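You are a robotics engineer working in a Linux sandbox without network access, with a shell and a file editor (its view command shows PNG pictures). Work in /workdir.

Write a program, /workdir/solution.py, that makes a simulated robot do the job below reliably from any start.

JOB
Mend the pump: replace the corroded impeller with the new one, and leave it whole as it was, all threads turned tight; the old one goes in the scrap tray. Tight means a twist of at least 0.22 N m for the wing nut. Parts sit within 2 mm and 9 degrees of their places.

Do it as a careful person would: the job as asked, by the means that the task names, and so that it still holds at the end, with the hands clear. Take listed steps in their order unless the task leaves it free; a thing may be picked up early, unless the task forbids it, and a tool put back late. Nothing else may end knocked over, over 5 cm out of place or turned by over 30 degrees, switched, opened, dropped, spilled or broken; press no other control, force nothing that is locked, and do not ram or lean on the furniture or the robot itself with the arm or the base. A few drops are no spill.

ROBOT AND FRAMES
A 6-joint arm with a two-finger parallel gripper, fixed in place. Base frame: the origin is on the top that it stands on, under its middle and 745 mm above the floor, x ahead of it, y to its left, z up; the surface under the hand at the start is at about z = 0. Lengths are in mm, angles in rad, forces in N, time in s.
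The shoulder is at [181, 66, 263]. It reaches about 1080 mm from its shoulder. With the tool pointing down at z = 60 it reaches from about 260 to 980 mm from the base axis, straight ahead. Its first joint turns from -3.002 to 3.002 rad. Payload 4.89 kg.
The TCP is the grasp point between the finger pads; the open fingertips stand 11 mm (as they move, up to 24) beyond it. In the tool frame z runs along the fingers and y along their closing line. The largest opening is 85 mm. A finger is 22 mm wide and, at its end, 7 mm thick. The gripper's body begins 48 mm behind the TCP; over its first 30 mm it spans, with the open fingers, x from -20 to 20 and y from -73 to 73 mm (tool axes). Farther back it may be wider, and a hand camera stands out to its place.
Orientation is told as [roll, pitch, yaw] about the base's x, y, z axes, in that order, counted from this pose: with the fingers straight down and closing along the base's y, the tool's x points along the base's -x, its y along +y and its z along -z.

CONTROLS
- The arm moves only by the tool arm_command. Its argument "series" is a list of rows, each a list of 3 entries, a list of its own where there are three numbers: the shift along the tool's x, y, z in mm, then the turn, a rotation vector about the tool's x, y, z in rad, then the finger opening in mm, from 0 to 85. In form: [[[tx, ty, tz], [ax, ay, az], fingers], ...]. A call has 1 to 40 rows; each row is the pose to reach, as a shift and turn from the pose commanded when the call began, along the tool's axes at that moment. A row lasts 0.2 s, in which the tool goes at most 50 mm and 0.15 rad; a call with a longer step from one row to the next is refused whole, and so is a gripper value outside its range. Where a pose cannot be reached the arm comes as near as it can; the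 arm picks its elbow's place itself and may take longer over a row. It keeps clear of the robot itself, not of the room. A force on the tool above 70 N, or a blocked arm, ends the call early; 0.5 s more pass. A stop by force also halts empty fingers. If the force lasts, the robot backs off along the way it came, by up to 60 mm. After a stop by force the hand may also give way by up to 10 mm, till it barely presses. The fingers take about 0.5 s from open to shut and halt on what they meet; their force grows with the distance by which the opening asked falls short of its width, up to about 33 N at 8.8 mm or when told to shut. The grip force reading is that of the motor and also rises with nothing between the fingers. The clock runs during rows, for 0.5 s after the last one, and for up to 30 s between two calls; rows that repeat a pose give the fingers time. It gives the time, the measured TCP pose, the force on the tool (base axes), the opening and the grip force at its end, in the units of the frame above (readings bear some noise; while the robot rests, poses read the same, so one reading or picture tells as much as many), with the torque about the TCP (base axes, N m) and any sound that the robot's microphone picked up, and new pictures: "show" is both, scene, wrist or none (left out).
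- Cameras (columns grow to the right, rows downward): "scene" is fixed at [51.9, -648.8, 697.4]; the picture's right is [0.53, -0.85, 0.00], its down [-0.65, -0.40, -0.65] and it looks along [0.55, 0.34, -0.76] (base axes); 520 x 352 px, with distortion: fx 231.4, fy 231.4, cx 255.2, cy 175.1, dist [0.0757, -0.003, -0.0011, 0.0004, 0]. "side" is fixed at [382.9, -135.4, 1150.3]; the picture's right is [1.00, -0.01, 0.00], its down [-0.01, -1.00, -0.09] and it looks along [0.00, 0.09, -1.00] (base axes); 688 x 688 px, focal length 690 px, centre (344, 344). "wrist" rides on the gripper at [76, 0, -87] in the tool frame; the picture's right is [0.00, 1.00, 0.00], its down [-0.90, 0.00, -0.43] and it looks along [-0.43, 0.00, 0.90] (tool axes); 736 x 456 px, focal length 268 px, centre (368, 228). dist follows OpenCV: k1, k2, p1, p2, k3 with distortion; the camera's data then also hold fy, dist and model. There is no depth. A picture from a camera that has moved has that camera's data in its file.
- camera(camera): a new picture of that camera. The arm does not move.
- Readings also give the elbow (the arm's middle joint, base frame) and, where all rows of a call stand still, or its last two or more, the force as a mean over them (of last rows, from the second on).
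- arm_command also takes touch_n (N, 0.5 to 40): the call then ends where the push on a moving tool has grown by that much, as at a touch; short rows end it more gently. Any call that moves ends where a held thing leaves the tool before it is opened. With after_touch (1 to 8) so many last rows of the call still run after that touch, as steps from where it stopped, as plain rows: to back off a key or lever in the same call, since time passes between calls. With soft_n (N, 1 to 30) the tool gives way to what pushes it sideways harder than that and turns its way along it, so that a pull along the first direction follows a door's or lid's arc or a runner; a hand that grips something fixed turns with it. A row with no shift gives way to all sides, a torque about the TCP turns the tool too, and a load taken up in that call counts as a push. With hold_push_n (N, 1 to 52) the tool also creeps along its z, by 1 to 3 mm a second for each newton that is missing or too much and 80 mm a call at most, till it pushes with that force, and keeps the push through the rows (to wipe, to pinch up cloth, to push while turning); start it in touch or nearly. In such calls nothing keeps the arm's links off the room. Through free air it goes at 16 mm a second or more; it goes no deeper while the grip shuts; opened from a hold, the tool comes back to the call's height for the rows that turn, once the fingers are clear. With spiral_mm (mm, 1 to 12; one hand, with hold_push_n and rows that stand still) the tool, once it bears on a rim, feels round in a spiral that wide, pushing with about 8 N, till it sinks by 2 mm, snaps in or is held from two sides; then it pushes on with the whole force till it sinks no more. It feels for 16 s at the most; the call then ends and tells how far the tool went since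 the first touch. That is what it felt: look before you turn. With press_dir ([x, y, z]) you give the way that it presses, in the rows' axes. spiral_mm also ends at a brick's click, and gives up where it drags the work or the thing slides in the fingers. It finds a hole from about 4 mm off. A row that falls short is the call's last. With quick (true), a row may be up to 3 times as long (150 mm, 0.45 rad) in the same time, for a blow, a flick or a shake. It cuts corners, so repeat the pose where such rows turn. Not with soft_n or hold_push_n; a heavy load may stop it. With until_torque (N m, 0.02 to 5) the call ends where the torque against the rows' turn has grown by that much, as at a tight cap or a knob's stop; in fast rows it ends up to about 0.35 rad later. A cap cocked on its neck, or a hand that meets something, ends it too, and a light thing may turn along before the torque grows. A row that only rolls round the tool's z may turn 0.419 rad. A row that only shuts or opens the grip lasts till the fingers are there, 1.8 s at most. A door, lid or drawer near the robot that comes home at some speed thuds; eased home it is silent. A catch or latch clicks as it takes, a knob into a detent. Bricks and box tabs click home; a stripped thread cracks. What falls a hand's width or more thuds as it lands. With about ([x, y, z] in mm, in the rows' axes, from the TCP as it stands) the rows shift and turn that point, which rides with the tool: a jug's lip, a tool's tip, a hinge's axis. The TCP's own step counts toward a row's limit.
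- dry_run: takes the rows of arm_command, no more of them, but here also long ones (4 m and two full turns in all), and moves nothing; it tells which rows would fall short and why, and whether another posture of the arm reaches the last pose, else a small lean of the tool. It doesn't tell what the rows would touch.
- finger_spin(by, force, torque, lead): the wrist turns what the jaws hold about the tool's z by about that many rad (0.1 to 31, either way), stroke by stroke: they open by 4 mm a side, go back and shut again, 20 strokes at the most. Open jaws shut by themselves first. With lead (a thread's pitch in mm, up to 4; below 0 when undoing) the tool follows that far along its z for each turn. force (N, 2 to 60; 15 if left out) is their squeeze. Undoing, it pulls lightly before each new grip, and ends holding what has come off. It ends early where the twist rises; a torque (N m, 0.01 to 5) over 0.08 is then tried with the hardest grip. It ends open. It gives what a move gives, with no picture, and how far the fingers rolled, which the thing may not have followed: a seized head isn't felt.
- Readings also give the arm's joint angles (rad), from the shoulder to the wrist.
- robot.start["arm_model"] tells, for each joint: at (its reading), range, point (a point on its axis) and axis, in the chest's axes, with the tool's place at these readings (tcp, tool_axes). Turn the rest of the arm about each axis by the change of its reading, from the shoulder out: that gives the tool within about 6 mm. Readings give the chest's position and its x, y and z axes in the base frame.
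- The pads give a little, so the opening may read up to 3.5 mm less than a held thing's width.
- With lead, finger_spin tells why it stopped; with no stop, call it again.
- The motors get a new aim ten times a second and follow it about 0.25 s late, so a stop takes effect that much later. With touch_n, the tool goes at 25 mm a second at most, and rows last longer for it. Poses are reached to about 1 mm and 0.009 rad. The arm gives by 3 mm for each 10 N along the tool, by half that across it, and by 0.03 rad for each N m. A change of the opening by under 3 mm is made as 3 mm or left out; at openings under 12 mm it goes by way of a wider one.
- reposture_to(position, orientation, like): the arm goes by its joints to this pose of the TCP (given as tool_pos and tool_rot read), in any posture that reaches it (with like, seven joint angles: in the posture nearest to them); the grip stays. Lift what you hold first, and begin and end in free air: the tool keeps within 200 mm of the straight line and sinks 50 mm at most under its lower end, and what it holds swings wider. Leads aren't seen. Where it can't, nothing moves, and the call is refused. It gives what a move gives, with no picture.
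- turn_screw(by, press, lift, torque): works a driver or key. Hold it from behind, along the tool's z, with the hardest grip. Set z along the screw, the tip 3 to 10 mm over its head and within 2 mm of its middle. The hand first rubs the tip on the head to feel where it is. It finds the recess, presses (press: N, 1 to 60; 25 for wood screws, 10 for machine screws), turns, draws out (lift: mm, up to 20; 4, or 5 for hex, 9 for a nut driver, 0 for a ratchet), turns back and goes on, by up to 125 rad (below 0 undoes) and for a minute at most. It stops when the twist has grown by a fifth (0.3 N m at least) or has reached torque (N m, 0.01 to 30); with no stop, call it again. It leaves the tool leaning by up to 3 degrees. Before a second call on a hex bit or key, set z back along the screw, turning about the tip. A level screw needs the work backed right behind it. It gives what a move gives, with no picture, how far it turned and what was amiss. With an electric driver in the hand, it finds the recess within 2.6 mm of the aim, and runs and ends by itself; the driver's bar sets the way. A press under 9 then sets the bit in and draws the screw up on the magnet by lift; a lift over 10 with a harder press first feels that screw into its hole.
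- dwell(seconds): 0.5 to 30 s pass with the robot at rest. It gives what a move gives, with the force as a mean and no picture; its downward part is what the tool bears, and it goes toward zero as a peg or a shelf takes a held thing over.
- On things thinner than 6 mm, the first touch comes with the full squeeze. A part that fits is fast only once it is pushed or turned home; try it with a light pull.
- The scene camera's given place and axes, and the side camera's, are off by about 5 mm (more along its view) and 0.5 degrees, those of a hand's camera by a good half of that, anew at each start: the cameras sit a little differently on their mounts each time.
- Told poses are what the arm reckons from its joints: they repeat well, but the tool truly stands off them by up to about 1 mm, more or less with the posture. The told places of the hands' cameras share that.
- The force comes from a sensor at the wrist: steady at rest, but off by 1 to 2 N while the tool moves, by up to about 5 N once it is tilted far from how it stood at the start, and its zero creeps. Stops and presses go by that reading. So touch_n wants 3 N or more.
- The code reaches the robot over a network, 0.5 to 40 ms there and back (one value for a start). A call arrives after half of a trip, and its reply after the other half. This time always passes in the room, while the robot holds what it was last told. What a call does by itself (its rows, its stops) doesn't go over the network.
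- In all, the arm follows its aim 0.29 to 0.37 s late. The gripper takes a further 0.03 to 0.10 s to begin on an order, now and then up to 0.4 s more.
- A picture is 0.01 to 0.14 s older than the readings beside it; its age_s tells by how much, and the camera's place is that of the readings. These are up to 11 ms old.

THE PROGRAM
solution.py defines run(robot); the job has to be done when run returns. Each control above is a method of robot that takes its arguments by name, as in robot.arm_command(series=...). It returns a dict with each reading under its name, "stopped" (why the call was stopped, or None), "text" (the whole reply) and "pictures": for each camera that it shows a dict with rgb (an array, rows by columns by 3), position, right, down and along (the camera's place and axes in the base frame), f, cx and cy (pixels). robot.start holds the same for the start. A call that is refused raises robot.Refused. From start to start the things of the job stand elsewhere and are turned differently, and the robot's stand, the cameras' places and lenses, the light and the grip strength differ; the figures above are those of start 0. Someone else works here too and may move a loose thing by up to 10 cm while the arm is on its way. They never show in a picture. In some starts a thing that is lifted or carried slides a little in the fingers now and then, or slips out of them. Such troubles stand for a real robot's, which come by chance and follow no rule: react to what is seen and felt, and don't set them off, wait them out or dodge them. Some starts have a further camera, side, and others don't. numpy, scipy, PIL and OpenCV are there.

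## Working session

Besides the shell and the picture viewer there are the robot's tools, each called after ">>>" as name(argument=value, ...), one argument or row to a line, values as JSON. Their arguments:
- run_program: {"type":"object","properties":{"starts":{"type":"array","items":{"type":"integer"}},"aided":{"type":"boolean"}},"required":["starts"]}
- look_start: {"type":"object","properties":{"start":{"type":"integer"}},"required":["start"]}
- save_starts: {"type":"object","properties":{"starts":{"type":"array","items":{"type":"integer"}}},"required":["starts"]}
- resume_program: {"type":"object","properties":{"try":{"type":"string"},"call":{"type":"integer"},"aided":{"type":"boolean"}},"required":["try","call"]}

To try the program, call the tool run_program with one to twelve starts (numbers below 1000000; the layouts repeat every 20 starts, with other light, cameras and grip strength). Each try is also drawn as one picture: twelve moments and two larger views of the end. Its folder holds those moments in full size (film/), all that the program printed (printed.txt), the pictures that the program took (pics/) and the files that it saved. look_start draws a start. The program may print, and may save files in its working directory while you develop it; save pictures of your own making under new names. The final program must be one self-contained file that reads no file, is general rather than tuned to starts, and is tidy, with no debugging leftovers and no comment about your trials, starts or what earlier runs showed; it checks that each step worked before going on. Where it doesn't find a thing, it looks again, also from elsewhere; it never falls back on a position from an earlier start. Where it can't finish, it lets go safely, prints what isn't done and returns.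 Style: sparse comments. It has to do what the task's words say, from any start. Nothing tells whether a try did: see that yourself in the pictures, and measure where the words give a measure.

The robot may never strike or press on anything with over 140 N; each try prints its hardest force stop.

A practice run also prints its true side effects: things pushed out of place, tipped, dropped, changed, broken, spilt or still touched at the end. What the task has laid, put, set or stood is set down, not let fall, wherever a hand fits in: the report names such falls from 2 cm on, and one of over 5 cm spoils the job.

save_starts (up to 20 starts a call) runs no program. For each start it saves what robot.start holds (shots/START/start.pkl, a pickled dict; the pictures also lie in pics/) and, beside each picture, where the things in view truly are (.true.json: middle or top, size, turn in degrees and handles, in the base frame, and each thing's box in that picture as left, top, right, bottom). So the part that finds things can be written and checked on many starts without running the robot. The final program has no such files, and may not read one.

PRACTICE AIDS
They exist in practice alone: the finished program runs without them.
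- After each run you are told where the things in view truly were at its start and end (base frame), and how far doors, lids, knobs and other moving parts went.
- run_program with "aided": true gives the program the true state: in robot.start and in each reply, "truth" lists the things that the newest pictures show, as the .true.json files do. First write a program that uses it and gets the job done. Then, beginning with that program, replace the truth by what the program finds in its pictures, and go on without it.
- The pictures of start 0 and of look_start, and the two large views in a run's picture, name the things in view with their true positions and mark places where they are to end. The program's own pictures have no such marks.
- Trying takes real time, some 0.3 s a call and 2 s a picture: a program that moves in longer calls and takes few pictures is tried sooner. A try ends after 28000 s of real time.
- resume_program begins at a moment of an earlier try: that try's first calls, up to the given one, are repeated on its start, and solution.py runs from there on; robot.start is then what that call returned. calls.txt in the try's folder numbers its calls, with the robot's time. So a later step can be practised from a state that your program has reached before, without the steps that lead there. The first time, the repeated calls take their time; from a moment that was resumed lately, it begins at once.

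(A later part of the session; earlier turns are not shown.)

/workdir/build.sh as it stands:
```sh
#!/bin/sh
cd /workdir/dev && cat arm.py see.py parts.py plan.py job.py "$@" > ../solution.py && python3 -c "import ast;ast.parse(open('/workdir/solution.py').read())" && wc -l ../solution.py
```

```bash
cd /workdir && cat dev/plan.py
```

```text
PUMP = [(0, 0, 90, 75, 0, 16), (0, 0, 65, 32, 0, 46), (0, 0, 0, 0, 53, 152), (0, -48, 24, 12, 0, 130),
        (0, 0, 71, 0, 11, 150), (68, 0, 0, 0, 3, 171), (-68, 0, 0, 0, 3, 171), (0, 0, 0, 0, 6, 175)]
BOLTS = np.array([(u, v, 20) for u in (-76, 76) for v in (-61, 61)], float)
PUMP += [(u, v, 0, 0, 7, 23) for u, v, _ in BOLTS]
COVER_SEAT, IMPELLER_SEAT, NUT_SEAT, STUD = 150.0, 152.0, 160.0, 68.0


class Bench:
    """What stands on the table, and how high."""

    CELL = 4

    LINK = np.vstack([circle(70, 0, 6), circle(55, -62, 5), -86 * UP])

    def __init__(self, pump, things, arm):
        self.pump, self.things, self.arm = pump, things, arm
        self.wall = math.inf
        self.points = lattice(pump.pos, 700, self.CELL)
        self.table = self.bare = np.ones(self.points.shape[:2], bool)
        self.clutter = ~self.table

    def chart(self, views):
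        wood = np.max([view.read(view.wood, self.points) for view in views], 0) > 0.4
        labels, _ = ndimage.label(ndimage.binary_opening(ndimage.binary_closing(wood, iterations=2), iterations=2))
        wood = labels == np.bincount(labels[labels > 0], minlength=2).argmax()
        flat = self.pump.local(self.points)[..., :2]
        low, high = flat[wood].min(0), flat[wood].max(0)
        self.table = ((flat >= low) & (flat <= high)).all(-1)
        self.wall = high[1]
        self.bare = self.table & (wood | (self.top(self.points, 22) > 0))
        off_base = np.linalg.norm(self.points, axis=-1) > 300
        self.clutter = ndimage.binary_opening(self.table & ~self.bare & off_base, iterations=6)

    def lookup(self, chart, points):
        index = np.round((points[..., :2] - self.points[0, 0, :2]) / self.CELL).astype(int).clip(0, len(chart) - 1)
        return chart[index[..., 0], index[..., 1]]

    def top(self, points, margin=0.0, skip=None):
        """The height of whatever is known to stand within margin of each point."""
        top = np.zeros(points.shape[:-1])
        bodies = [(self.pump, PUMP)] + [t.body for t in self.things if t is not skip and not t.lost]
        for place, solids in bodies:
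            flat = ((points - place.pos) @ rz(place.yaw))[..., :2]
            for x, y, half_x, half_y, radius, height in solids:
                beyond = np.linalg.norm((np.abs(flat - [x, y]) - [half_x, half_y]).clip(0), axis=-1)
                top = np.maximum(top, (beyond <= radius + margin) * (place.pos[2] + height))
        return top

    def floor(self, point):
        return float(self.top(point[None])[0])

    def shape(self, pose, load=None):
        points = hand_points(round(pose.grip if load is None else load.grip))
        if load is not None:
            points = np.vstack([points, load.in_hand(load.points)])
        links = self.arm.links(pose)[:, None] + self.LINK
        return np.vstack([pose.pos + points @ pose.axes.T, links.reshape(-1, 3)])

    def walled(self, points):
        """The pump's outlet faces the open front; the table's back edge is taken for a wall."""
        return self.pump.local(points)[:, 1].max() > self.wall - 15

    def rise(self, points, margin, skip=None):
        """How far the points would have to go up to be clear; below 0 if they are."""
        return float((self.top(points, margin, skip) - points[:, 2]).max())

    def crowding(self, points):
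        return float((self.lookup(self.clutter, points) & (points[:, 2] < 280)).mean())

    def lifted(self, line, load):
        """The way along the line, raised over everything."""
        poses = line[:1]
        for a, b in zip(line, line[1:]):
            change = abs(b.yaw - a.yaw) + 2 * np.linalg.norm(b.lean - a.lean)
            n = math.ceil(max(np.linalg.norm(a.pos - b.pos) / 40, change / 0.45))
            poses += [a.toward(b, (i + 1) / n) for i in range(n)]
        floor = 55 if apart(line[0].pos, line[-1].pos) > 40 else 0
        heights = []
        for pose in poses:
            points = self.shape(pose, load)
            if self.walled(points):
                return None
            rise = max(self.rise(points, 14, load), floor - points[:, 2].min())
            if floor and self.crowding(points):
                rise = max(rise, 270 - points[:, 2].min())
            heights.append(pose.pos[2] + max(0, rise + 8))
        heights = ndimage.maximum_filter1d(heights, 3, mode="nearest")
        heights = np.minimum(np.maximum.accumulate(heights), np.maximum.accumulate(heights[::-1])[::-1])
        way = [pose.but(pos=at(pose.pos, z), grip=line[-1].grip) for pose, z in zip(poses, heights)]
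        way[0] = way[0].but(grip=line[0].grip)
        return way + line[-1:]

    def spots(self, thing, near):
        """Free places on the table, the best first."""
        free = self.bare & (self.top(self.points, 0, thing) == 0)
        room = ndimage.distance_transform_edt(free) * self.CELL - thing.radius
        reach, from_pump, way = (np.linalg.norm((self.points - p)[..., :2], axis=-1) for p in (0, self.pump.pos, near))
        score = 200 + room.clip(0, 110 - 0.6 * thing.radius) + from_pump.clip(0, 240) * 0.8 - 0.25 * way
        allowed = (room > 12) & (from_pump > 190) & (reach > 400) & (reach < 830)
        return [point for _, point in peaks(score * allowed, self.points, 0, 45, 12)]

    def block(self, point):
        self.bare = self.bare & (np.linalg.norm((self.points - point)[..., :2], axis=-1) > 30)

    def plausible(self, thing, place):
        alike = [t for t in self.things if type(t) is Nut is type(thing) and t is not thing and not t.lost]
        return -6 < place([0, 0, thing.middle])[2] < 240 and all(apart(t.centre, place.pos) > 12 for t in alike)

    def hidden(self, point, eye, skip):
        sight = np.linspace(point, eye, 30)[3:]
        return self.rise(sight, 6, skip) > 4

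    def viewpoints(self, point, thing):
        """Clear poses that show the point from close by, each with its camera's place; the best first."""
        poses = []
        for yaw in self.arm.yaws(point, 0, PI / 6):
            for back in (0, 40, 76, 110):
                pose = Pose(point + back * heading(yaw) + (58 + thing.radius) * UP, yaw, 85)
                pose = pose.raised(max(0, self.rise(self.shape(pose), 14) + 12))
                eye = pose.pos + pose.axes @ EYE
                cost = (np.linalg.norm(eye - point) + 0.6 * back + 300 * self.hidden(point, eye, thing)
                        + 10 * abs(yaw - self.arm.neutral(point)) + 1000 * bool(self.crowding(self.shape(pose))))
                poses.append((cost, pose, eye))
        return [(pose, eye) for _, pose, eye in sorted(poses, key=lambda p: p[0])]

    def candidates(self, thing, views):
        """Points where the views may show the thing, the likeliest first."""
        points = self.points + (self.top(self.points, 0, thing) + max(thing.middle, 6))[..., None] * UP
        score = ndimage.gaussian_filter(np.mean([thing.signs(view, points) for view in views], 0), 0.6)
        score *= self.table
        if isinstance(thing, Nut):
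            others = [t.place.pos for t in self.things if isinstance(t, Nut) and t is not thing and not t.lost]
            for point, radius in [(bolt, 11) for bolt in self.pump(BOLTS)] + [(p, 24) for p in others]:
                score *= np.linalg.norm((points - point)[..., :2], axis=-1) > radius
        return [point for _, point in peaks(score, points, 0.12, 2 * thing.radius, 6)]


def leaning(yaw, angle):
    """The lean about the closing line that lowers the camera's side by angle."""
    return -angle * heading(yaw + PI / 2)


LEANS = (-1.22, 0.61)


def swing(before, after):
    """How far a thing has been turned about the vertical."""
    return Place(np.zeros(3), after.axes @ before.axes.T).yaw


class Grasp:
    """A pose that grips a thing; it is kept relative to the thing, so that it can follow it."""

    def __init__(self, thing, pose, handle=None, lean=0.0, low=False):
        self.thing, self.start, self.first = thing, thing.place, pose
        self.handle, self.lean, self.low = handle, lean, low
        self.width = handle.width if handle else thing.width
        self.loose = bool(handle and handle.loose)

    @property
    def pose(self):
        thing, first = self.thing, self.first
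        twist = 0.0 if isinstance(thing, Impeller) else swing(self.start, thing.place)
        twist = wrap(twist, PI) if self.start.tilt < 0.1 else twist
        shift = rz(twist) @ (first.pos - self.start([0, 0, thing.middle]))
        return first.but(pos=thing.centre + shift, yaw=first.yaw + twist, lean=rz(twist) @ first.lean)


def grasps(thing, bench):
    """Clear grasps, the best first: plain ones, then those after which it has to be stood up anew."""
    place, arm, found = thing.place, bench.arm, []

    def offer(pose, cost, handle=None, lean=0.0):
        shut = bench.shape(pose.but(grip=handle.width if handle else thing.width))
        rise = max(bench.rise(bench.shape(pose), 3, thing), bench.rise(shut, 1, thing)) + 0.7
        if rise <= (handle.depth + 3 if handle else 0) and not bench.walled(shut):
            pose = pose.raised(max(rise, 0))
            cost += 0.15 * abs(pose.yaw - arm.neutral(pose.pos)) + 30 * bench.crowding(shut) + 0.3 * max(rise, 0)
            cost += sum(0.25 * (bench.rise(shut[shut[:, 2] > pose.pos[2]], m, thing) > 0) for m in (6, 10, 16, 25))
            cost += sum(2 for other in thing.blocked if np.linalg.norm(other - pose.axes) < 0.4)
            found.append((cost, Grasp(thing, pose, handle, lean, bool(handle) and rise > -1)))

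    if place.tilt < 0.1:
        for yaw in arm.yaws(place.pos, *thing.plain_yaws()):
            odd = abs(wrap(yaw - place.yaw, PI / 2)) > 0.1
            offer(Pose(place([0, 0, thing.hold]), yaw, thing.opening), 0.2 * odd)
    axis = place.axes[:, 2]
    for handle in thing.handles():
        pinch, opening = place(handle.pinch), handle.width + (20 if handle.width > 20 else 14)
        for yaw in [y for first in handle.yaws for y in arm.yaws(pinch, first, PI)]:
            tilt = math.atan2(-axis @ heading(yaw), axis[2])
            for lean in np.arange(-12, 10) * 0.087 if place.tilt > 0.1 else (0, -0.3, 0.3):
                askew = wrap(tilt - lean)
                left = abs(askew + np.clip(-askew, *LEANS))
                if not handle.askew[0] <= abs(askew) <= handle.askew[1]:
                    continue
                if handle.loose:
                    cost = 3 * abs(lean)
                else:
                    cost = 0.6 * abs(askew) + abs(lean) + 1.5 * left + 3 * (left > thing.righting)
                pose = Pose(pinch, yaw, opening, leaning(yaw, lean))
                offer(pose.backed(fingertip(handle.width) - handle.depth),
                      3 + cost + handle.cost + abs(axis @ pose.axes[:, 1]), handle, lean)
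    return [grasp for _, grasp in sorted(found, key=lambda f: f[0])]


def rolling(thing, pose):
    """From a pose with the held thing at a tilt: the poses that swing it upright about its lowest point
    while it pivots between the pads, and the place in which it ends."""
    place = thing.in_hand.carried(pose)
    body = place(thing.points)
    toe, hinge = body[body[:, 2].argmin()], pose.axes[:, 1]
    angle = math.atan2(np.cross(place.axes[:, 2], UP) @ hinge, place.axes[2, 2])
    end = Place(toe + turn(angle * hinge) @ (place.pos - toe), turn(angle * hinge) @ place.axes)
    if abs(angle) < 0.6 or abs(angle) > 1.9 and not thing.grasp.loose:
        return [], place
    lever = place(thing.grasp.handle.pinch) - toe
    return [pose.but(pos=pose.pos + turn(a * hinge) @ lever - lever) for a in np.linspace(0, angle, 25)[1:]], end


def setdowns(thing, foot, bench, upright):
    """Clear ways to set the held thing down on foot, the best first, as (pose of the touch, poses that roll it
    on from there, its place at the end). It is stood upright if asked and possible, else laid as it was."""
    held, grasp, arm, found = thing.in_hand, thing.grasp, bench.arm, []
    askew = math.atan2(held.axes[0, 2], -held.axes[2, 2])
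    leans = [(0.0 if grasp.loose or not grasp.handle else grasp.lean, 5.0, grasp.loose)]
    if upright and grasp.handle and not grasp.loose:
        leans += [(lean, abs(lean) + 2 * abs(askew + lean), True) for lean in np.arange(-15, 10) * 0.087
                  if abs(askew + lean) < thing.righting and abs(lean) < abs(askew) + 0.05]
    for (lean, cost, righted), yaw in itertools.product(leans, arm.yaws(foot, arm.neutral(foot), PI / 8)):
        pose = Pose(foot, yaw, 0, leaning(yaw, lean))
        end = rolling(thing, pose)[1] if righted else held.carried(pose)
        low = held.carried(pose)(thing.points)[:, 2].min()
        pose = pose.but(pos=2 * foot - at(end([0, 0, thing.middle]), low))
        roll, end = rolling(thing, pose) if righted else ([], held.carried(pose))

        def rise(p):
            return bench.rise(bench.shape(p.but(grip=thing.grip + 14)), 5, thing)
        hand, short = bench.shape(pose, thing), max(rise(pose), 0)
        if short > 5 or bench.walled(hand):
            continue
        roll = list(itertools.takewhile(lambda p: rise(p) < -1, roll))
        cost += 0.3 * abs(wrap(yaw - arm.neutral(foot))) + 30 * bench.crowding(hand) + 0.3 * short
        cost += sum(0.4 * (bench.rise(hand[hand[:, 2] > pose.pos[2]], m, thing) > 0) for m in (10, 20, 35))
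        if roll:
            last = bench.shape(roll[-1], None)
            cost += 0.05 * roll[-1].pos[2] + 30 * bench.crowding(last) + 100 * bench.walled(last)
        found.append((cost, pose, roll, end))
    return [way[1:] for way in sorted(found, key=lambda f: f[0])]
```

```bash
cd /workdir && cat dev/job.py; cat dev/debug.py
```

```text
class Stud:
    """A stud, and the stroke of the wrist that the arm can make over it."""

    def __init__(self, foot, arm):
        self.foot, self.lean = foot, np.zeros(3)
        self.low, self.high = arm.neutral(foot) - PI / 2, arm.neutral(foot) + PI / 2
        self.least = self.low - 1.2

    @property
    def opening(self):
        """A stroke of under half a turn leaves the wings askew to the next grip, which then turns them on."""
        return 17 + 22 * math.sin(PI - self.high + self.low)

    def pose(self, yaw, z, grip):
        return Pose(at(self.foot, z - 20), yaw, grip, self.lean).backed(20)

    def give_way(self, force):
        """A side force after a stroke shows that the wrist turned beside the stud."""
        self.foot = self.foot + 0.06 * at(force, 0).clip(-8, 8)

    def bears(self, nut):
        return nut.place.tilt < 0.1 and apart(nut.place.pos, self.foot) < 4 and nut.place.pos[2] > NUT_SEAT - 4

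    def regrip(self, pose, yaw, z):
        way = [pose.but(grip=17), self.pose(pose.yaw, z + 16, 17), self.pose(yaw, z + 16, 17),
               self.pose(yaw, z + 16, self.opening), self.pose(yaw, z, self.opening), self.pose(yaw, z, 0)]
        return [p for p in way for _ in range(2)] + way[-1:]


class Job:
    TIGHT = 0.36

    def __init__(self, robot):
        self.robot, self.arm = robot, Arm(robot)
        self.tint, self.mount = wood_tint(robot.start["pictures"]["wrist"]), np.zeros(6)
        self.nuts = [Nut("first wing nut"), Nut("second wing nut")]
        self.cover, self.tray = Cover("cover"), Tray("scrap tray")
        self.old, self.new = Impeller("corroded impeller", "green"), Impeller("new impeller", "brass")
        self.things = self.nuts + [self.cover, self.tray, self.old, self.new]
        self.bench = Bench(Place([0, 0, -1000], np.eye(3)), self.things, self.arm)
        self.held, self.studs, self.idle = None, [], 0.0

    # Moving and looking

    def move(self, *poses, **options):
        done = self.arm.move(*poses, **options)
        thing = self.held
        if thing and (self.arm.width < 2 or "left the tool" in (self.arm.last["stopped"] or "")):
            self.held = None
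            self.robot.dwell(seconds=2)
            thing.place = Place(thing.in_hand.carried(self.arm.now).pos, np.eye(3))
            raise Missed(f"the {thing.name} slipped out")
        return done

    def plan(self, goal, *then):
        self.arm.trim()
        for line in self.arm.lines(goal):
            way = self.bench.lifted(line, self.held)
            if way and self.arm.reaches(*way, *then):
                return way
        return None

    def follow(self, way, show=None):
        if not self.move(way[0], *way[:-1], way[-2], way[-1], way[-1], step=35, show=show):
            self.move(self.arm.cmd.raised(30))
            raise Missed("the way was blocked")

    def go(self, goal, show=None):
        way = self.plan(goal)
        if way is not None:
            self.follow(way, show)
        return way is not None

    def view(self):
        if "wrist" not in (self.arm.last.get("pictures") or {}):
            self.move(self.arm.cmd, show="wrist")
        return View(self.arm.last["pictures"]["wrist"], self.tint, self.mount, self.arm.now.but(grip=self.arm.width))

    def look(self, point, z, yaw, back=40):
        pose = Pose(at(point, z) + back * heading(yaw), yaw, 0 if self.held else 85)
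        return [self.view()] if self.go(pose, "wrist") else []

    def look_round(self, point, z):
        middle = self.arm.neutral(point)
        turns = sorted((-1.9, 0, 1.9), reverse=self.arm.cmd.yaw > middle)
        return [view for d in turns for view in self.look(point, z, middle + d)]

    def look_closely(self, point, thing):
        views, eyes = [], []
        options = self.bench.viewpoints(point, thing)[:60]
        for gap, wanted in ((100, 3), (50, 2)):
            for pose, eye in options:
                if len(views) < wanted and all(apart(eye, other) > gap for other in eyes) and self.go(pose, "wrist"):
                    views.append(self.view())
                    eyes.append(eye)
        return views

    # Finding things

    def pump_guesses(self):
        start = self.robot.start
        yield from find_pump([View(p, wood_tint(p), hand=self.arm.cmd if name == "wrist" else None)
                              for name, p in start["pictures"].items()])
        for angle in (-1.2, -0.7, -0.2):
            point = 440 * heading(angle)
            yield from find_pump(self.look(point, 450, self.arm.neutral(point)))[:1]

    def survey(self):
        for guess in self.pump_guesses():
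            views = self.look(guess, 400, self.arm.neutral(guess))
            if views:
                self.tint = wood_tint(views[0].picture, guess)
                score, top = find_ring(self.view(), at(guess, COVER_SEAT + 52), 90)
                if score > 0.2:
                    break
        else:
            raise Trouble("the pump wasn't found")
        wide, near = self.look_round(top, 400), []
        middle = self.arm.neutral(top)
        sign = 1 if self.arm.cmd.yaw > middle else -1
        for d, z, back in ((1.6, 260, 76), (0.8, 300, 6), (0, 240, 66), (-0.8, 300, 76), (-1.6, 260, 16)):
            near += self.look(top, z, middle + sign * d, back)
        if len(wide) < 2 or len(near) < 3:
            raise Missed("the pump can't be seen from enough sides")
        self.mount, top, share = calibrate(wide + near, top)
        for view in wide + near:
            view.mount = self.mount
        cover = self.cover.rough(near + wide, Place(at(top, COVER_SEAT), np.eye(3)))
        if share < 0.5 or cover is None:
            raise Missed("the cover wasn't made out")
        nuts = [nut.refit(near, Place(cover([u, 0, NUT_SEAT - COVER_SEAT]), np.eye(3)))
                for nut, u in zip(self.nuts, (STUD, -STUD))]
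        if None in nuts or abs(apart(nuts[0].pos, nuts[1].pos) - 2 * STUD) > 4:
            raise Missed("the wing nuts weren't made out")

        pump = Place(at(top, 0), rz(bearing(nuts[0].pos - nuts[1].pos)))
        self.bench = Bench(pump, self.things, self.arm)
        self.cover.seen(Place(pump([0, 0, COVER_SEAT]), pump.axes))
        self.old.seen(Place(pump([0, 0, IMPELLER_SEAT]), pump.axes))
        for nut, place in zip(self.nuts, nuts):
            nut.seen(place)
        self.studs = [Stud(place.pos, self.arm) for place in nuts]
        for thing in (self.tray, self.new):
            for point in self.bench.candidates(thing, wide):
                view = max(wide, key=lambda v: thing.signs(v, point[None])[0])
                place = thing.refit([view], Place(at(point, 0), np.eye(3))) if point[2] < 40 else None
                if place is not None:
                    thing.seen(place)
                    break
        self.bench.chart(wide)
        for stud in self.studs:
            self.find_stroke(stud)

    def search(self, thing):
        pump = self.bench.pump
        centres = [pump.pos if thing.place is None else thing.place.pos]
        centres += [pump.pos + 240 * heading(a) for a in np.arange(6) * PI / 3]
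        tried, thing.lost = [], True
        for centre in centres:
            if not self.bench.lookup(self.bench.table, centre):
                continue
            views = self.look_round(centre, 330)
            for point in self.bench.candidates(thing, views) if views else []:
                if all(np.linalg.norm(point - other) > 12 for other in tried):
                    tried.append(point)
                    close = self.look_closely(point, thing)
                    place = thing.examine(close, point, self.bench.floor) if len(close) > 1 else None
                    if place is not None and self.bench.plausible(thing, place):
                        return thing.seen(place)
        raise Trouble(f"the {thing.name} wasn't found")

    def still_there(self, thing, slack):
        """Takes the thing's place from the newest picture; False if it has gone or moved by more than slack."""
        before, place = thing.place, thing.refit([self.view()], thing.place)
        if place is None:
            thing.lost = True
            return False
        thing.seen(place)
        moved = apart(place([0, 0, thing.middle]), before([0, 0, thing.middle]))
        turned = 0 if isinstance(thing, Impeller) else abs(wrap(swing(before, place), PI))
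        return moved < slack and turned < slack / 20

    # Taking and setting down

    def take(self, thing):
        """Grips the thing where it lies."""
        if thing.lost:
            self.search(thing)
        for grasp in grasps(thing, self.bench)[:20]:
            way = self.plan(grasp.pose.backed(65), grasp.pose)
            if way is not None:
                break
        else:
            thing.lost = True
            raise Missed(f"the {thing.name} lies out of reach")
        self.follow(way, "wrist")
        there = self.still_there(thing, 12)
        for back, slack in ((25, 3), (0, 2)):
            if there:
                pose = grasp.pose.backed(back).raised(4 * grasp.low)
                there = self.move(pose.backed(15), pose, pose, step=5, touch_n=5, show="wrist")
                there = self.still_there(thing, slack) and there
        if there:
            self.close_on(thing, grasp)
        if self.held is None:
            if there or self.arm.halted:
                thing.blocked.append(grasp.pose.axes)
                thing.lost = thing.lost or len(thing.blocked) > 1
            self.arm.grip(grasp.pose.grip)
            self.move(self.arm.cmd.backed(40))
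            raise Missed(f"the {thing.name} wasn't where it had been seen")

    def close_on(self, thing, grasp):
        pose = grasp.pose
        if grasp.low:
            if not self.move(pose.raised(3), pose.raised(-6), step=1, touch_n=3):
                growth = (fingertip(grasp.width) - fingertip(pose.grip)) * -pose.axes[2, 2]
                pose = pose.but(pos=at(pose.pos, self.arm.now.pos[2] + growth + 0.7))
        self.arm.settle(pose)
        width = self.arm.grip(0)
        if abs(width - grasp.width) < (5 if grasp.handle else 2.5):
            self.hold(thing, grasp)

    def hold(self, thing, grasp):
        """Notes how the thing sits in the hand: the pads centre it and set it square to their closing line."""
        place = thing.place.within(self.arm.now)
        axis = place.axes[:, 2]
        square_on = turn(np.cross(axis, axis * [1, 0, 1]) / np.linalg.norm(axis * [1, 0, 1]))
        centre = place([0, 0, thing.middle]) * [1, 0, 1]
        thing.in_hand = Place(centre - thing.middle * square_on @ axis, square_on @ place.axes)
        thing.grasp, thing.grip, thing.lost, thing.blocked, self.held = grasp, self.arm.width, True, [], thing

    def lift(self):
        thing, here = self.held, self.arm.cmd
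        if not thing.grasp.loose:
            self.move(here.raised(25 if here.pos[2] > 150 else 10), step=6)
            return
        # It swings down under the pads as they rise.
        place = thing.in_hand.carried(here)
        pinch = place(thing.grasp.handle.pinch)
        lever = place([0, 0, thing.middle]) - pinch
        drop = Rotation.align_vectors([-UP], [lever / np.linalg.norm(lever)])[0].as_matrix()
        top = here.but(pos=here.pos + at(lever, 125), lean=(0, 0, 0))
        self.move(here.but(pos=here.pos + at(0.15 * lever, 55)), top, top, step=5)
        pinch = pinch + top.pos - here.pos
        thing.in_hand = Place(pinch - drop @ place.axes @ thing.grasp.handle.pinch, drop @ place.axes).within(top)

    def release(self):
        thing, self.held = self.held, None
        self.arm.grip(min(85, thing.grip + 18))

    def roll_down(self, pose, roll):
        """Keeps the thing's toe pressed on the table until the hand has passed over it, then lays it down."""
        sunk = self.arm.now.pos[2] - pose.pos[2]
        top = int(np.argmax([p.pos[2] for p in [pose] + roll]))
        if top:
            over = roll[top + 1]
            self.move(over.but(pos=at(over.pos, self.arm.cmd.pos[2])), step=1.7, hold_push_n=4,
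                      press_dir=(-UP @ pose.axes).tolist())
            roll, sunk = roll[top + 2:], self.arm.now.pos[2] - over.pos[2]
        fading = np.linspace(sunk, 0, len(roll))
        self.move(*[p.raised(dz) for p, dz in zip(roll, fading)], step=4, touch_n=20)

    def set_down(self, foot, upright=True):
        """Sets the held thing down on foot; False if no pose there can be reached."""
        thing = self.held
        for pose, roll, end in setdowns(thing, foot, self.bench, upright)[:8]:
            way = self.plan(pose.raised(20), pose, *roll[-1:])
            if way is not None:
                break
        else:
            return False
        self.follow(way)
        self.move(pose.raised(-14 if roll else -6), step=2, touch_n=3)
        if self.arm.now.pos[2] > pose.pos[2] + (16 if roll else 10):
            self.move(pose.raised(45))
            self.bench.block(foot)
            raise Missed(f"something is in the way of the {thing.name}")
        if roll:
            self.roll_down(pose, roll)
        self.release()
        thing.seen(Place(at(end([0, 0, thing.middle]), foot[2]), rz(end.yaw)) if end.tilt < 0.6 else end)
        self.move(self.arm.cmd.backed(35), self.arm.cmd.backed(35), step=8)
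        return True

    def park(self):
        thing = self.held
        if not any(self.set_down(spot) for spot in self.bench.spots(thing, self.arm.cmd.pos)):
            raise Trouble(f"there is no room for the {thing.name}")

    def fetch(self, thing):
        """Ends with the thing lifted in the plain grasp."""
        for _ in range(4):
            if self.held:
                self.park()
            self.take(thing)
            self.lift()
            if not thing.grasp.handle:
                return
        raise Missed(f"the {thing.name} couldn't be stood up")

    # The threads

    def find_stroke(self, stud):
        """Close to its own shoulder the arm may have to lean a little and make do with shorter strokes."""
        z = stud.foot[2] + Nut.hold
        ends = [stud.pose(stud.low, z, 17), stud.pose(stud.high, z, 17), stud.pose(stud.high, z + 24, 17)]
        if self.plan(stud.pose(stud.low, z + 24, 17), *ends):
            if not self.plan(ends[0].raised(24), ends[0], stud.pose(stud.least, z, 0)):
                stud.least = stud.low
            return
        middle, pump = self.arm.neutral(stud.foot), self.bench.pump.pos
        self.go(Pose(at(2 * pump - stud.foot, 280), middle, 17))
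        yaws = middle + np.linspace(-self.arm.ROLL, self.arm.ROLL, 27)
        for lean in (0, 0.03, 0.06, 0.09):
            stud.lean = lean * heading(bearing(stud.foot - self.arm.pivot) + PI / 2)
            clear = [self.arm.reaches(self.arm.cmd.but(yaw=y), stud.pose(y, z + 30, 34), stud.pose(y, z, 34))
                     for y in yaws]
            runs, count = ndimage.label(clear)
            run = max((yaws[runs == i + 1] for i in range(count)), key=len, default=yaws[:1])
< truncated lines 323-332 >
... PI
            yaw = yaw if yaw < stud.high else stud.low
            if not self.go(stud.pose(yaw, nut.place.pos[2] + 62, stud.opening), "wrist"):
                raise Trouble(f"the {nut.name} is out of reach")
            if self.still_there(nut, 1.5):
                return yaw
        raise Missed(f"the {nut.name} isn't on its stud")

    def caught(self, pose):
        """A light pull from the pose tells whether the thread holds the nut."""
        self.move(*[pose.raised(4.5)] * 3)
        return self.arm.force[2] < self.idle - 5

    def unscrew(self, nut, stud):
        yaw = self.over_nut(nut, stud)
        stud.foot = at(nut.place.pos, NUT_SEAT)
        z, self.idle = nut.place.pos[2] + nut.hold, self.arm.force[2]
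        self.arm.settle(stud.pose(yaw, z + 20, stud.opening))
        way = [stud.pose(yaw, z, 0)] * 3
        if self.move(stud.pose(yaw, z, stud.opening), step=5, touch_n=6):
            for _ in range(26):
                z += (stud.high - yaw) / (2 * PI)
                self.arm.move(*way, stud.pose(stud.high, z, 0), *[stud.pose(stud.high, z + 2.5, 0)] * 3)
                if not 2 < self.arm.width < 8:
                    break
                stud.give_way(self.arm.force)
                if self.arm.force[2] > self.idle - 2.5 and not self.caught(stud.pose(stud.high, z, 0)):
                    nut.place = Place(self.arm.now.backed(-nut.hold).pos, rz(self.arm.now.yaw))
                    return self.hold(nut, Grasp(nut, self.arm.cmd))
                way, yaw = stud.regrip(self.arm.cmd, stud.low, z), stud.high - PI
        self.arm.grip(20)
        self.move(self.arm.cmd.raised(30))
        nut.lost = True
        raise Missed(f"the {nut.name} didn't come off")

    def take_off(self, nut, stud):
        if self.held is None:
            if nut.lost:
                self.search(nut)
            if stud.bears(nut):
                self.unscrew(nut, stud)
            else:
                self.take(nut)
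            self.lift()
        self.park()

    def start_thread(self, nut, stud):
        self.fetch(nut)
        offset = nut.in_hand.pos * [1, 0, 0]

        def holding(yaw, z):
            pose = stud.pose(yaw, z, 0)
            return pose.but(pos=pose.pos - pose.axes @ offset)

        tip = stud.foot[2] + 11 + nut.hold
        if not self.go(holding(stud.high, tip + 12)):
            raise Trouble("the stud is out of reach")
        for spiral in (4, 6):
            self.arm.settle(holding(stud.high, tip + 7))
            self.idle = self.arm.force[2]
            self.move(self.arm.cmd, self.arm.cmd, hold_push_n=8, spiral_mm=spiral)
            now = self.arm.now
            if "two sides" in (self.arm.last["stopped"] or "") and tip - 8 < now.pos[2] < tip + 3:
                offset = offset if apart(now.pos, holding(stud.high, tip).pos) < 1 else (
                    (stud.pose(stud.high, now.pos[2], 0).pos - now.pos) @ now.axes * [1, 1, 0])
                z = now.pos[2] - 0.7
                self.move(holding(stud.high, z), holding(stud.low, z - 0.5))
                if self.caught(holding(stud.low, z)):
                    self.held = None
                    nut.seen(Place(stud.foot + 5.2 * UP, rz(stud.low)))
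                    return
            self.move(self.arm.cmd.but(pos=at(self.arm.cmd.pos, tip + 12)), step=6)
        raise Missed(f"the {nut.name} didn't catch its thread")

    def tighten(self, nut, stud):
        z, snug = nut.place.pos[2] + nut.hold, False
        seat = stud.foot[2] + nut.hold
        for _ in range(22):
            self.arm.move(*stud.regrip(self.arm.cmd, stud.high, z))
            if self.arm.width < 2:
                raise Trouble(f"the {nut.name} has left its stud")
            z = max(z - 0.5, seat)
            snug = snug or self.arm.last["torque"][2] > 0.15 or not self.arm.move(
                self.arm.cmd, stud.pose(stud.low, z, 0), until_torque=0.15)
            while snug and self.arm.cmd.yaw > stud.least + 0.01:
                pose = stud.pose(max(stud.least, self.arm.cmd.yaw - 0.07), z, 0)
                self.arm.move(pose, pose)
                if self.arm.last["torque"][2] > self.TIGHT:
                    self.arm.grip(20)
                    self.move(*[stud.pose(self.arm.cmd.yaw, seat + 26, 20)] * 2, show="wrist")
                    nut.seen(Place(stud.foot, rz(self.arm.cmd.yaw)))
                    if not self.still_there(nut, 2.5):
                        raise Trouble(f"the {nut.name} is tight but not down on the cover")
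                    return
        raise Trouble(f"the {nut.name} didn't get tight")

    # The parts

    def lift_cover(self):
        if self.held is None:
            on_pump = not self.cover.lost and self.cover.place.pos[2] > 100
            self.take(self.cover)
            if on_pump and self.cover.twist is None:
                self.cover.twist = PI * round(wrap(self.arm.cmd.yaw - self.cover.place.yaw) / PI)
            self.lift()
        self.park()

    def scrap(self):
        old, tray = self.old, self.tray
        if self.held is None:
            if tray.lost:
                self.search(tray)
            self.take(old)
            self.lift()
        for _ in range(4):
            yaw = self.arm.neutral(tray.place.pos)
            if self.look(tray.place.pos, 130, yaw, 60) and self.still_there(tray, 6) or tray.lost:
                break
        if tray.lost:
            self.park()
            raise Missed("the scrap tray has gone")
        if not self.set_down(tray.place([0, 0, 4]), upright=False):
            raise Trouble("the scrap tray is out of reach")
        self.move(*[self.arm.cmd.raised(40)] * 2, show="wrist")
        if not (self.still_there(tray, 100) and self.still_there(old, 30) and self.scrapped()):
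            raise Missed("the corroded impeller isn't in the tray")

    def scrapped(self):
        return bool((np.abs(self.tray.place.local(self.old.place.pos)[:2]) < [26, 36]).all())

    def gauge(self, thing):
        """Takes the held thing's place in the hand from the newest picture."""
        now = self.arm.now
        freedom = np.array(thing.play)
        guess = thing.in_hand

        def project(x, view, points):
            return view.project(guess.nudged(x).carried(now)(points))
        change, share = fit_outline([self.view()], thing.edges, project, freedom, (10, 5, 3, 2))
        if share < thing.least:
            raise Missed(f"the {thing.name} has shifted in the fingers")
        thing.in_hand = guess.nudged(change)

    def fit(self, thing, z, symmetry, push):
        """Puts the thing on its seat at height z on the pump."""
        self.fetch(thing)
        seat = Place(self.bench.pump([0, 0, z]), self.bench.pump.axes)

        def seated(yaw):
            yaw += wrap(seat.yaw - thing.in_hand.carried(Pose(seat.pos, yaw, 0)).yaw, symmetry)
            return Pose(seat.pos - attitude(yaw, np.zeros(3)) @ thing.in_hand.pos, yaw, 0)

        middle = self.arm.neutral(seat.pos)
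        for yaw in sorted(self.arm.yaws(seat.pos, seated(middle).yaw, symmetry), key=lambda y: abs(y - middle)):
            way = self.plan(seated(yaw).raised(32), seated(yaw))
            if way is not None:
                break
        else:
            raise Trouble(f"the {thing.name} can't be brought to its seat")
        self.follow(way, "wrist")
        for _ in range(3):
            self.gauge(thing)
            pose = seated(yaw)
            self.arm.settle(pose.raised(28))
            self.move(pose.raised(-6), step=2, touch_n=push)
            if 12 < self.arm.now.pos[2] - pose.pos[2] < 26:
                self.move(self.arm.cmd, self.arm.cmd, hold_push_n=10, spiral_mm=3)
            if 1.5 < self.arm.now.pos[2] - pose.pos[2] < 12:
                self.move(self.arm.cmd.but(pos=at(self.arm.cmd.pos, pose.pos[2] - 6)), step=1, touch_n=15)
            if self.arm.now.pos[2] - pose.pos[2] < 4:
                break
            self.move(pose.but(pos=at(self.arm.now.pos, pose.pos[2] + 32)), *[pose.raised(32)] * 2, step=6,
                      show="wrist")
        else:
            raise Missed(f"the {thing.name} didn't go home")
        self.release()
        thing.seen(seat)
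        self.move(*[self.arm.cmd.raised(36)] * 2, step=10, show="wrist")
        if not self.still_there(thing, 2):
            thing.lost = True
            raise Missed(f"the {thing.name} doesn't sit right")

    # The whole

    def persist(self, step, *args):
        for _ in range(8):
            try:
                return step(*args)
            except Missed as miss:
                print("Trying again:", miss)
                reason = miss
        raise Trouble(reason)

    def screw_on(self, nut, stud):
        self.persist(self.start_thread, nut, stud)
        self.tighten(nut, stud)

    def steps(self):
        yield "finding the pump", lambda: self.persist(self.survey)
        for i, nut in enumerate(self.nuts):
            yield f"taking off the {nut.name}", lambda i=i: self.persist(self.take_off, self.nuts[i], self.studs[i])
        yield "lifting off the cover", lambda: self.persist(self.lift_cover)
        yield "scrapping the corroded impeller", lambda: self.persist(self.scrap)
        yield "fitting the new impeller", lambda: self.persist(self.fit, self.new, IMPELLER_SEAT, PI / 2, 4)
        yield "fitting the cover", lambda: self.persist(self.fit, self.cover, COVER_SEAT, 2 * PI, 6)
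        for i, nut in list(enumerate(self.nuts))[::-1]:
            yield f"screwing on the {nut.name}", lambda i=i: self.screw_on(self.nuts[i], self.studs[i])

    def withdraw(self):
        try:
            if self.held:
                self.park()
        except (Missed, Trouble):
            if self.held:
                self.arm.move(self.arm.cmd.but(pos=at(self.arm.cmd.pos, 20)), step=3, touch_n=3)
        self.held = None
        self.arm.grip(min(85, self.arm.width + 18))
        self.arm.move(self.arm.cmd.backed(30), step=5, touch_n=10)
        here = self.arm.cmd
        self.arm.move(*self.plan(here.but(pos=at(here.pos, 330), lean=(0, 0, 0))) or [here.raised(60)], touch_n=15)


def run(robot):
    job = Job(robot)
    steps = list(job.steps())
    for i, (_, step) in enumerate(steps):
        try:
            step()
        except (Trouble, Missed, robot.Refused) as trouble:
            print(f"Stopped: {trouble}. Not done: {', '.join(name for name, _ in steps[i:])}.")
            break
    else:
        print("The pump is mended.")
    job.withdraw()


# ---- dev logging (not part of the final program)
import json, sys, time, traceback, pickle
from PIL import Image
_log=open('log.txt','w'); _k=[0]; _J=[None]; _n=[0]
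def L(*a): print('%6.1f #%d'%(_J[0].arm.last['time_s'] if _J[0] else 0,_n[0]),*a,file=_log,flush=True)
def _who(skip=('move','grip','settle','follow','go','view','persist','<lambda>','call','<listcomp>','<genexpr>','w','_who','look','reaches','plan')):
    return '/'.join([f.name for f in traceback.extract_stack() if f.name not in skip][-2:])
def P(p): return None if p is None else '%s y%.1f t%.0f'%(np.round(p.pos,1).tolist(),math.degrees(p.yaw),math.degrees(p.tilt))
class Spy:
    def __init__(s,r): s.r=r; s.start=r.start; s.Refused=r.Refused
    def __getattr__(s,name):
        def call(**k):
            _n[0]+=1
            try: rep=getattr(s.r,name)(**k)
            except s.r.Refused as e: L('REFUSED',name,str(e)[:200]); raise
            if name=='dry_run':
                if 'would fall short' in rep: L('   dry',_who(),rep['would fall short'][:90])
                return rep
            tag=''
            if 'wrist' in (rep.get('pictures') or {}):
                p=rep['pictures']['wrist']; tag='d%03d_%s'%(_k[0],_who().split('/')[-1]); _k[0]+=1
                Image.fromarray(p['rgb']).save(tag+'.png',compress_level=1)
                d={a:(v.tolist() if hasattr(v,'tolist') else v) for a,v in p.items() if a!='rgb'}
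                d.update(tool_pos=rep['tool_pos'],tool_rot=rep['tool_rot'],width=rep['width'],truth=json.dumps(rep.get('truth',[])))
                json.dump(d,open(tag+'.json','w'))
            L(_who(),len(k.get('series',[])),{a:v for a,v in k.items() if a not in('series','show')} or '',rep['tool_pos'],np.round(rep['tool_rot'],2).tolist(),'w',rep['width'],'F',rep.get('mean force',rep['ft_force']),'Tz',rep['torque'][2],(rep['stopped'] or '')[:70],rep.get('heard',''),'SHORT' if any(a.startswith('out of reach') for a in rep) else '',tag)
            return rep
        return call
def _truth(thing,place):
    nm={'cover':'pump cover','scrap tray':'scrap tray inside'}.get(thing.name,'wing nut' if 'nut' in thing.name else thing.name)
    T=[o for o in _J[0].arm.last.get('truth',[]) if o['name']==nm]
    if not T or place is None: return ''
    o=min(T,key=lambda o:apart(o.get('centre',o.get('top')),place.pos)); q=np.array(o.get('centre',o.get('top')),float)
    if nm=='pump cover' and o['tilt']<20: q=q+rz(math.radians(o['yaw']))@[0,15,0]
    return 'TRUE %s y%s t%s'%(q.round(1).tolist(),o['yaw'],o.get('tilt'))
def _wrap(cls,name,fmt):
    f=getattr(cls,name)
    def w(*a,**k):
        t=time.process_time(); r=f(*a,**k); L('  >',name,fmt(a,r),'%.1fs'%(time.process_time()-t)); return r
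    setattr(cls,name,w)
_fo=fit_outline
def fit_outline(*a,**k):
    r=_fo(*a,**k); L('  > outline',np.round(r[0],3).tolist(),'share %.2f'%r[1]); return r
_wrap(Part,'match',lambda a,r:'%s %.2f'%(P(r[0]),r[1]))
for _c,_m in ((Part,'examine'),(Nut,'refit'),(Round,'refit'),(Tray,'refit')):
    _wrap(_c,_m,lambda a,r:'%s %s %s'%(a[0].name,P(r),_truth(a[0],r or (a[2] if isinstance(a[2],Place) else Place(a[2],np.eye(3))))))
_wrap(Bench,'candidates',lambda a,r:'%s %s'%(a[1].name,np.round(r).tolist()))
_wrap(Bench,'spots',lambda a,r:'%s %s'%(a[1].name,np.round(r)[:3].tolist()))
_wrap(Job,'hold',lambda a,r:'%s in hand %s'%(a[1].name,a[1].in_hand.pos.round(1)))
_wrap(Job,'gauge',lambda a,r:'%s in hand %s'%(a[1].name,a[1].in_hand.pos.round(1)))
_wrap(Job,'find_stroke',lambda a,r:'%.2f %.2f %.2f lean %s'%(a[1].least,a[1].low,a[1].high,a[1].lean.round(3)))
_co=Job.close_on
def _close_on(s,thing,g):
    L('  > grasp',thing.name,'ODD' if g.handle else 'plain','low' if g.low else '','w',g.width,'yaw %.2f lean %s'%(g.pose.yaw,g.pose.lean.round(2))); return _co(s,thing,g)
Job.close_on=_close_on
_sv=Job.survey
def _survey(s):
    _sv(s); pickle.dump(dict(tint=s.tint,mount=s.mount,c=s.bench.pump.pos,yaw=s.bench.pump.yaw),open('cal.pkl','wb'))
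    b=s.bench; Image.fromarray((np.dstack([b.clutter,b.bare&(b.top(b.points)==0),b.table])*200).astype(np.uint8)).save('chart.png')
    L('  > pump',P(b.pump),_truth(s.cover,s.cover.place))
Job.survey=_survey
_in=Job.__init__
def _init(s,r): _in(s,r); _J[0]=s
Job.__init__=_init
_print=print
def print(*a,**k):
    if 'file' in k: return _print(*a,**k)
    _print('%.0f'%_J[0].arm.last['time_s'],*a); L('PRINT',*a)
_run=run
def run(robot):
    try: _run(Spy(robot))
    except Exception: L(traceback.format_exc()); _print(traceback.format_exc()[-700:])
```

```bash
cd /workdir && sed -n 318,336p dev/job.py && ./build.sh debug.py && ls
```

```text
            stud.lean = lean * heading(bearing(stud.foot - self.arm.pivot) + PI / 2)
            clear = [self.arm.reaches(self.arm.cmd.but(yaw=y), stud.pose(y, z + 30, 34), stud.pose(y, z, 34))
                     for y in yaws]
            runs, count = ndimage.label(clear)
            run = max((yaws[runs == i + 1] for i in range(count)), key=len, default=yaws[:1])
            if run[-1] - run[0] > 2.2:
                stud.low, stud.high = run[0], min(run[-1], run[0] + PI)
                stud.least = stud.low
                return
        raise Trouble("the arm can't turn a wing nut there")

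    def over_nut(self, nut, stud):
        """Hovers over a nut on its stud and takes its place from there; gives the yaw for gripping it."""
        for _ in range(2):
            yaw = stud.low + (nut.place.yaw - stud.low) % PI
            yaw = yaw if yaw < stud.high else stud.low
            if not self.go(stud.pose(yaw, nut.place.pos[2] + 62, stud.opening), "wrist"):
                raise Trouble(f"the {nut.name} is out of reach")
            if self.still_there(nut, 1.5):
1711 ../solution.py
build.sh
dev
dev_bak1
mont.py
pics
runs
shots
solution.py
start0
v
```

>>> run_program(
  starts=[2,5,9,10,16,17,18,12,1],
  aided=true,
)

```text
start 2: the program ran to its end; ended at 735 s after 241 calls; force stops 0; side effects: none; picture: runs/024_start2/film.png
truly, at the start (base frame, mm): new impeller middle [618.0, -286.0, 13.0], turned 178.0 degrees; pump cover middle [351.0, -356.0, 176.0], turned -45.0 degrees; wing nut middle [314.0, -297.0, 171.0], turned -45.0 degrees; wing nut middle [410.0, -393.0, 171.0], turned -45.0 degrees; corroded impeller middle [362.0, -345.0, 165.0], turned -45.0 degrees; scrap tray inside top [665.0, -502.0, 4.0], turned -45.0 degrees
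truly, at the end (base frame, mm): new impeller middle [362.0, -345.0, 165.0], turned 132.0 degrees; pump cover middle [351.0, -356.0, 176.0], turned -45.0 degrees; wing nut middle [314.0, -297.0, 171.0], turned -39.0 degrees; wing nut middle [410.0, -393.0, 171.0], turned 14.0 degrees; corroded impeller middle [665.0, -501.0, 17.0], turned -50.0 degrees; scrap tray inside top [665.0, -502.0, 4.0], turned -45.0 degrees; scrap tray middle [665.0, -502.0, 14.0], turned -45.0 degrees
416 Trying again: the second wing nut slipped out
727 The pump is mended.

start 5: the program ran to its end; ended at 805 s after 260 calls; force stops 0; side effects: none; picture: runs/024_start5/film.png
truly, at the start (base frame, mm): new impeller middle [675.0, -307.0, 13.0], turned -150.0 degrees; pump cover middle [422.0, -356.0, 176.0], turned -45.0 degrees; wing nut middle [385.0, -297.0, 171.0], turned -45.0 degrees; wing nut middle [481.0, -393.0, 171.0], turned -45.0 degrees; corroded impeller middle [433.0, -345.0, 165.0], turned -45.0 degrees; scrap tray inside top [643.0, -502.0, 4.0], turned 25.0 degrees
truly, at the end (base frame, mm): new impeller middle [433.0, -345.0, 165.0], turned -136.0 degrees; pump cover middle [422.0, -356.0, 176.0], turned -45.0 degrees; wing nut middle [385.0, -297.0, 171.0], turned -27.0 degrees; wing nut middle [481.0, -393.0, 171.0], turned 22.0 degrees; corroded impeller middle [643.0, -501.0, 17.0], turned 28.0 degrees; scrap tray inside top [643.0, -502.0, 4.0], turned 25.0 degrees; scrap tray middle [643.0, -502.0, 14.0], turned 25.0 degrees
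330 Trying again: the corroded impeller slipped out
449 Trying again: the cover slipped out
797 The pump is mended.

start 9: the program ran to its end; ended at 721 s after 243 calls; force stops 0; side effects: none; picture: runs/024_start9/film.png
truly, at the start (base frame, mm): new impeller middle [481.0, -398.0, 13.0], turned 55.0 degrees; pump cover middle [316.0, -320.0, 176.0], turned -45.0 degrees; wing nut middle [279.0, -262.0, 171.0], turned -45.0 degrees; wing nut middle [375.0, -358.0, 171.0], turned -45.0 degrees; corroded impeller middle [327.0, -310.0, 165.0], turned -45.0 degrees; scrap tray inside top [629.0, -467.0, 4.0], turned -45.0 degrees; scrap tray middle [629.0, -467.0, 14.0], turned -45.0 degrees
truly, at the end (base frame, mm): new impeller middle [327.0, -310.0, 165.0], turned 138.0 degrees; pump cover middle [316.0, -320.0, 176.0], turned -45.0 degrees; wing nut middle [279.0, -262.0, 171.0], turned -45.0 degrees; wing nut middle [375.0, -358.0, 171.0], turned 5.0 degrees; corroded impeller middle [630.0, -468.0, 17.0], turned -50.0 degrees; scrap tray inside top [629.0, -467.0, 4.0], turned -45.0 degrees; scrap tray middle [629.0, -467.0, 14.0], turned -45.0 degrees
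351 Trying again: the new impeller slipped out
713 The pump is mended.

start 10: the program ran to its end; ended at 733 s after 246 calls; force stops 0; side effects: none; picture: runs/024_start10/film.png
truly, at the start (base frame, mm): new impeller middle [408.0, -413.0, 13.0], turned -56.0 degrees; pump cover middle [281.0, -285.0, 176.0], turned -45.0 degrees; wing nut middle [243.0, -226.0, 171.0], turned -45.0 degrees; wing nut middle [339.0, -322.0, 171.0], turned -45.0 degrees; corroded impeller middle [291.0, -274.0, 165.0], turned -45.0 degrees; scrap tray inside top [566.0, -359.0, 4.0], turned 90.0 degrees
truly, at the end (base frame, mm): new impeller middle [291.0, -274.0, 165.0], turned 46.0 degrees; pump cover middle [281.0, -285.0, 176.0], turned -45.0 degrees; wing nut middle [243.0, -226.0, 171.0], turned -49.0 degrees; wing nut middle [339.0, -322.0, 171.0], turned 6.0 degrees; corroded impeller middle [566.0, -358.0, 17.0], turned -48.0 degrees; scrap tray inside top [566.0, -359.0, 4.0], turned 90.0 degrees; scrap tray middle [566.0, -359.0, 14.0], turned 90.0 degrees
411 Trying again: the second wing nut slipped out
725 The pump is mended.

start 16: the program ran to its end; ended at 664 s after 216 calls; force stops 0; side effects: none; picture: runs/024_start16/film.png
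truly, at the start (base frame, mm): new impeller middle [166.0, -649.0, 13.0], turned -151.0 degrees; pump cover middle [147.0, -450.0, 176.0], turned -90.0 degrees; wing nut middle [162.0, -382.0, 171.0], turned -90.0 degrees; wing nut middle [162.0, -518.0, 171.0], turned -90.0 degrees; corroded impeller middle [162.0, -450.0, 165.0], turned -90.0 degrees; scrap tray inside top [265.0, -775.0, 4.0], turned -90.0 degrees
truly, at the end (base frame, mm): new impeller middle [162.0, -450.0, 165.0], turned -92.0 degrees; pump cover middle [147.0, -450.0, 176.0], turned -90.0 degrees; wing nut middle [162.0, -382.0, 171.0], turned -65.0 degrees; wing nut middle [162.0, -518.0, 171.0], turned -22.0 degrees; corroded impeller middle [268.0, -774.0, 17.0], turned -85.0 degrees; scrap tray inside top [265.0, -775.0, 4.0], turned -90.0 degrees; scrap tray middle [265.0, -775.0, 14.0], turned -90.0 degrees
657 The pump is mended.

start 17: the program ran to its end; ended at 1034 s after 361 calls; force stops 2, the hardest at 70 N; side effects: none; picture: runs/024_start17/film.png
truly, at the start (base frame, mm): new impeller middle [553.0, -243.0, 13.0], turned 91.0 degrees; pump cover middle [281.0, -285.0, 176.0], turned -45.0 degrees; wing nut middle [243.0, -226.0, 171.0], turned -45.0 degrees; wing nut middle [339.0, -322.0, 171.0], turned -45.0 degrees; corroded impeller middle [291.0, -274.0, 165.0], turned -45.0 degrees; scrap tray inside top [594.0, -431.0, 4.0], turned -45.0 degrees
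truly, at the end (base frame, mm): new impeller middle [291.0, -274.0, 165.0], turned 134.0 degrees; pump cover middle [280.0, -285.0, 176.0], turned -45.0 degrees; wing nut middle [243.0, -226.0, 171.0], turned -49.0 degrees; wing nut middle [339.0, -322.0, 171.0], turned 9.0 degrees; corroded impeller middle [595.0, -430.0, 17.0], turned -50.0 degrees; scrap tray inside top [594.0, -431.0, 4.0], turned -45.0 degrees; scrap tray middle [594.0, -431.0, 14.0], turned -45.0 degrees
410 Trying again: the second wing nut wasn't where it had been seen
453 Trying again: the second wing nut slipped out
507 Trying again: the way was blocked
557 Trying again: the way was blocked
589 Trying again: the second wing nut wasn't where it had been seen
677 Trying again: the second wing nut slipped out
1026 The pump is mended.

start 18: the program ran to its end; ended at 669 s after 219 calls; force stops 0; side effects: none; picture: runs/024_start18/film.png
truly, at the start (base frame, mm): new impeller middle [495.0, -326.0, 13.0], turned -173.0 degrees; pump cover middle [351.0, -214.0, 176.0], turned -45.0 degrees; wing nut middle [314.0, -156.0, 171.0], turned -45.0 degrees; wing nut middle [410.0, -252.0, 171.0], turned -45.0 degrees; corroded impeller middle [362.0, -204.0, 165.0], turned -45.0 degrees; scrap tray inside top [665.0, -361.0, 4.0], turned -45.0 degrees
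truly, at the end (base frame, mm): new impeller middle [362.0, -204.0, 165.0], turned -132.0 degrees; pump cover middle [351.0, -214.0, 176.0], turned -44.0 degrees; wing nut middle [314.0, -156.0, 171.0], turned -27.0 degrees; wing nut middle [410.0, -252.0, 171.0], turned 9.0 degrees; corroded impeller middle [666.0, -361.0, 17.0], turned -42.0 degrees; scrap tray inside top [665.0, -361.0, 4.0], turned -45.0 degrees; scrap tray middle [665.0, -361.0, 14.0], turned -45.0 degrees
661 The pump is mended.

start 12: the program ran to its end; ended at 671 s after 285 calls; force stops 0; side effects: none; picture: runs/024_start12/film.png
truly, at the start (base frame, mm): new impeller middle [450.0, -135.0, 13.0], turned -66.0 degrees; pump cover middle [281.0, -144.0, 176.0], turned -45.0 degrees; wing nut middle [243.0, -85.0, 171.0], turned -45.0 degrees; wing nut middle [339.0, -181.0, 171.0], turned -45.0 degrees; corroded impeller middle [291.0, -133.0, 165.0], turned -45.0 degrees; scrap tray inside top [542.0, -285.0, 4.0], turned 168.0 degrees
truly, at the end (base frame, mm): new impeller middle [291.0, -133.0, 165.0], turned -46.0 degrees; pump cover middle [281.0, -144.0, 176.0], turned -45.0 degrees; wing nut middle [243.0, -85.0, 171.0], turned 19.0 degrees; wing nut middle [339.0, -181.0, 171.0], turned 1.0 degrees; corroded impeller middle [542.0, -284.0, 17.0], turned -44.0 degrees; scrap tray inside top [542.0, -285.0, 4.0], turned 168.0 degrees; scrap tray middle [542.0, -285.0, 14.0], turned 168.0 degrees
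663 The pump is mended.

start 1: the program ran to its end; ended at 652 s after 222 calls; force stops 0; side effects: none; picture: runs/024_start1/film.png
truly, at the start (base frame, mm): new impeller middle [460.0, -323.0, 13.0], turned 34.0 degrees; pump cover middle [316.0, -179.0, 176.0], turned -45.0 degrees; wing nut middle [279.0, -120.0, 171.0], turned -45.0 degrees; wing nut middle [375.0, -216.0, 171.0], turned -45.0 degrees; corroded impeller middle [327.0, -168.0, 165.0], turned -45.0 degrees; scrap tray inside top [629.0, -325.0, 4.0], turned -45.0 degrees; scrap tray middle [629.0, -325.0, 14.0], turned -45.0 degrees
truly, at the end (base frame, mm): new impeller middle [327.0, -168.0, 165.0], turned -42.0 degrees; pump cover middle [316.0, -179.0, 176.0], turned -45.0 degrees; wing nut middle [279.0, -120.0, 171.0], turned -33.0 degrees; wing nut middle [375.0, -216.0, 171.0], turned 25.0 degrees; corroded impeller middle [630.0, -326.0, 17.0], turned -42.0 degrees; scrap tray inside top [629.0, -325.0, 4.0], turned -45.0 degrees; scrap tray middle [629.0, -325.0, 14.0], turned -45.0 degrees
644 The pump is mended.
```

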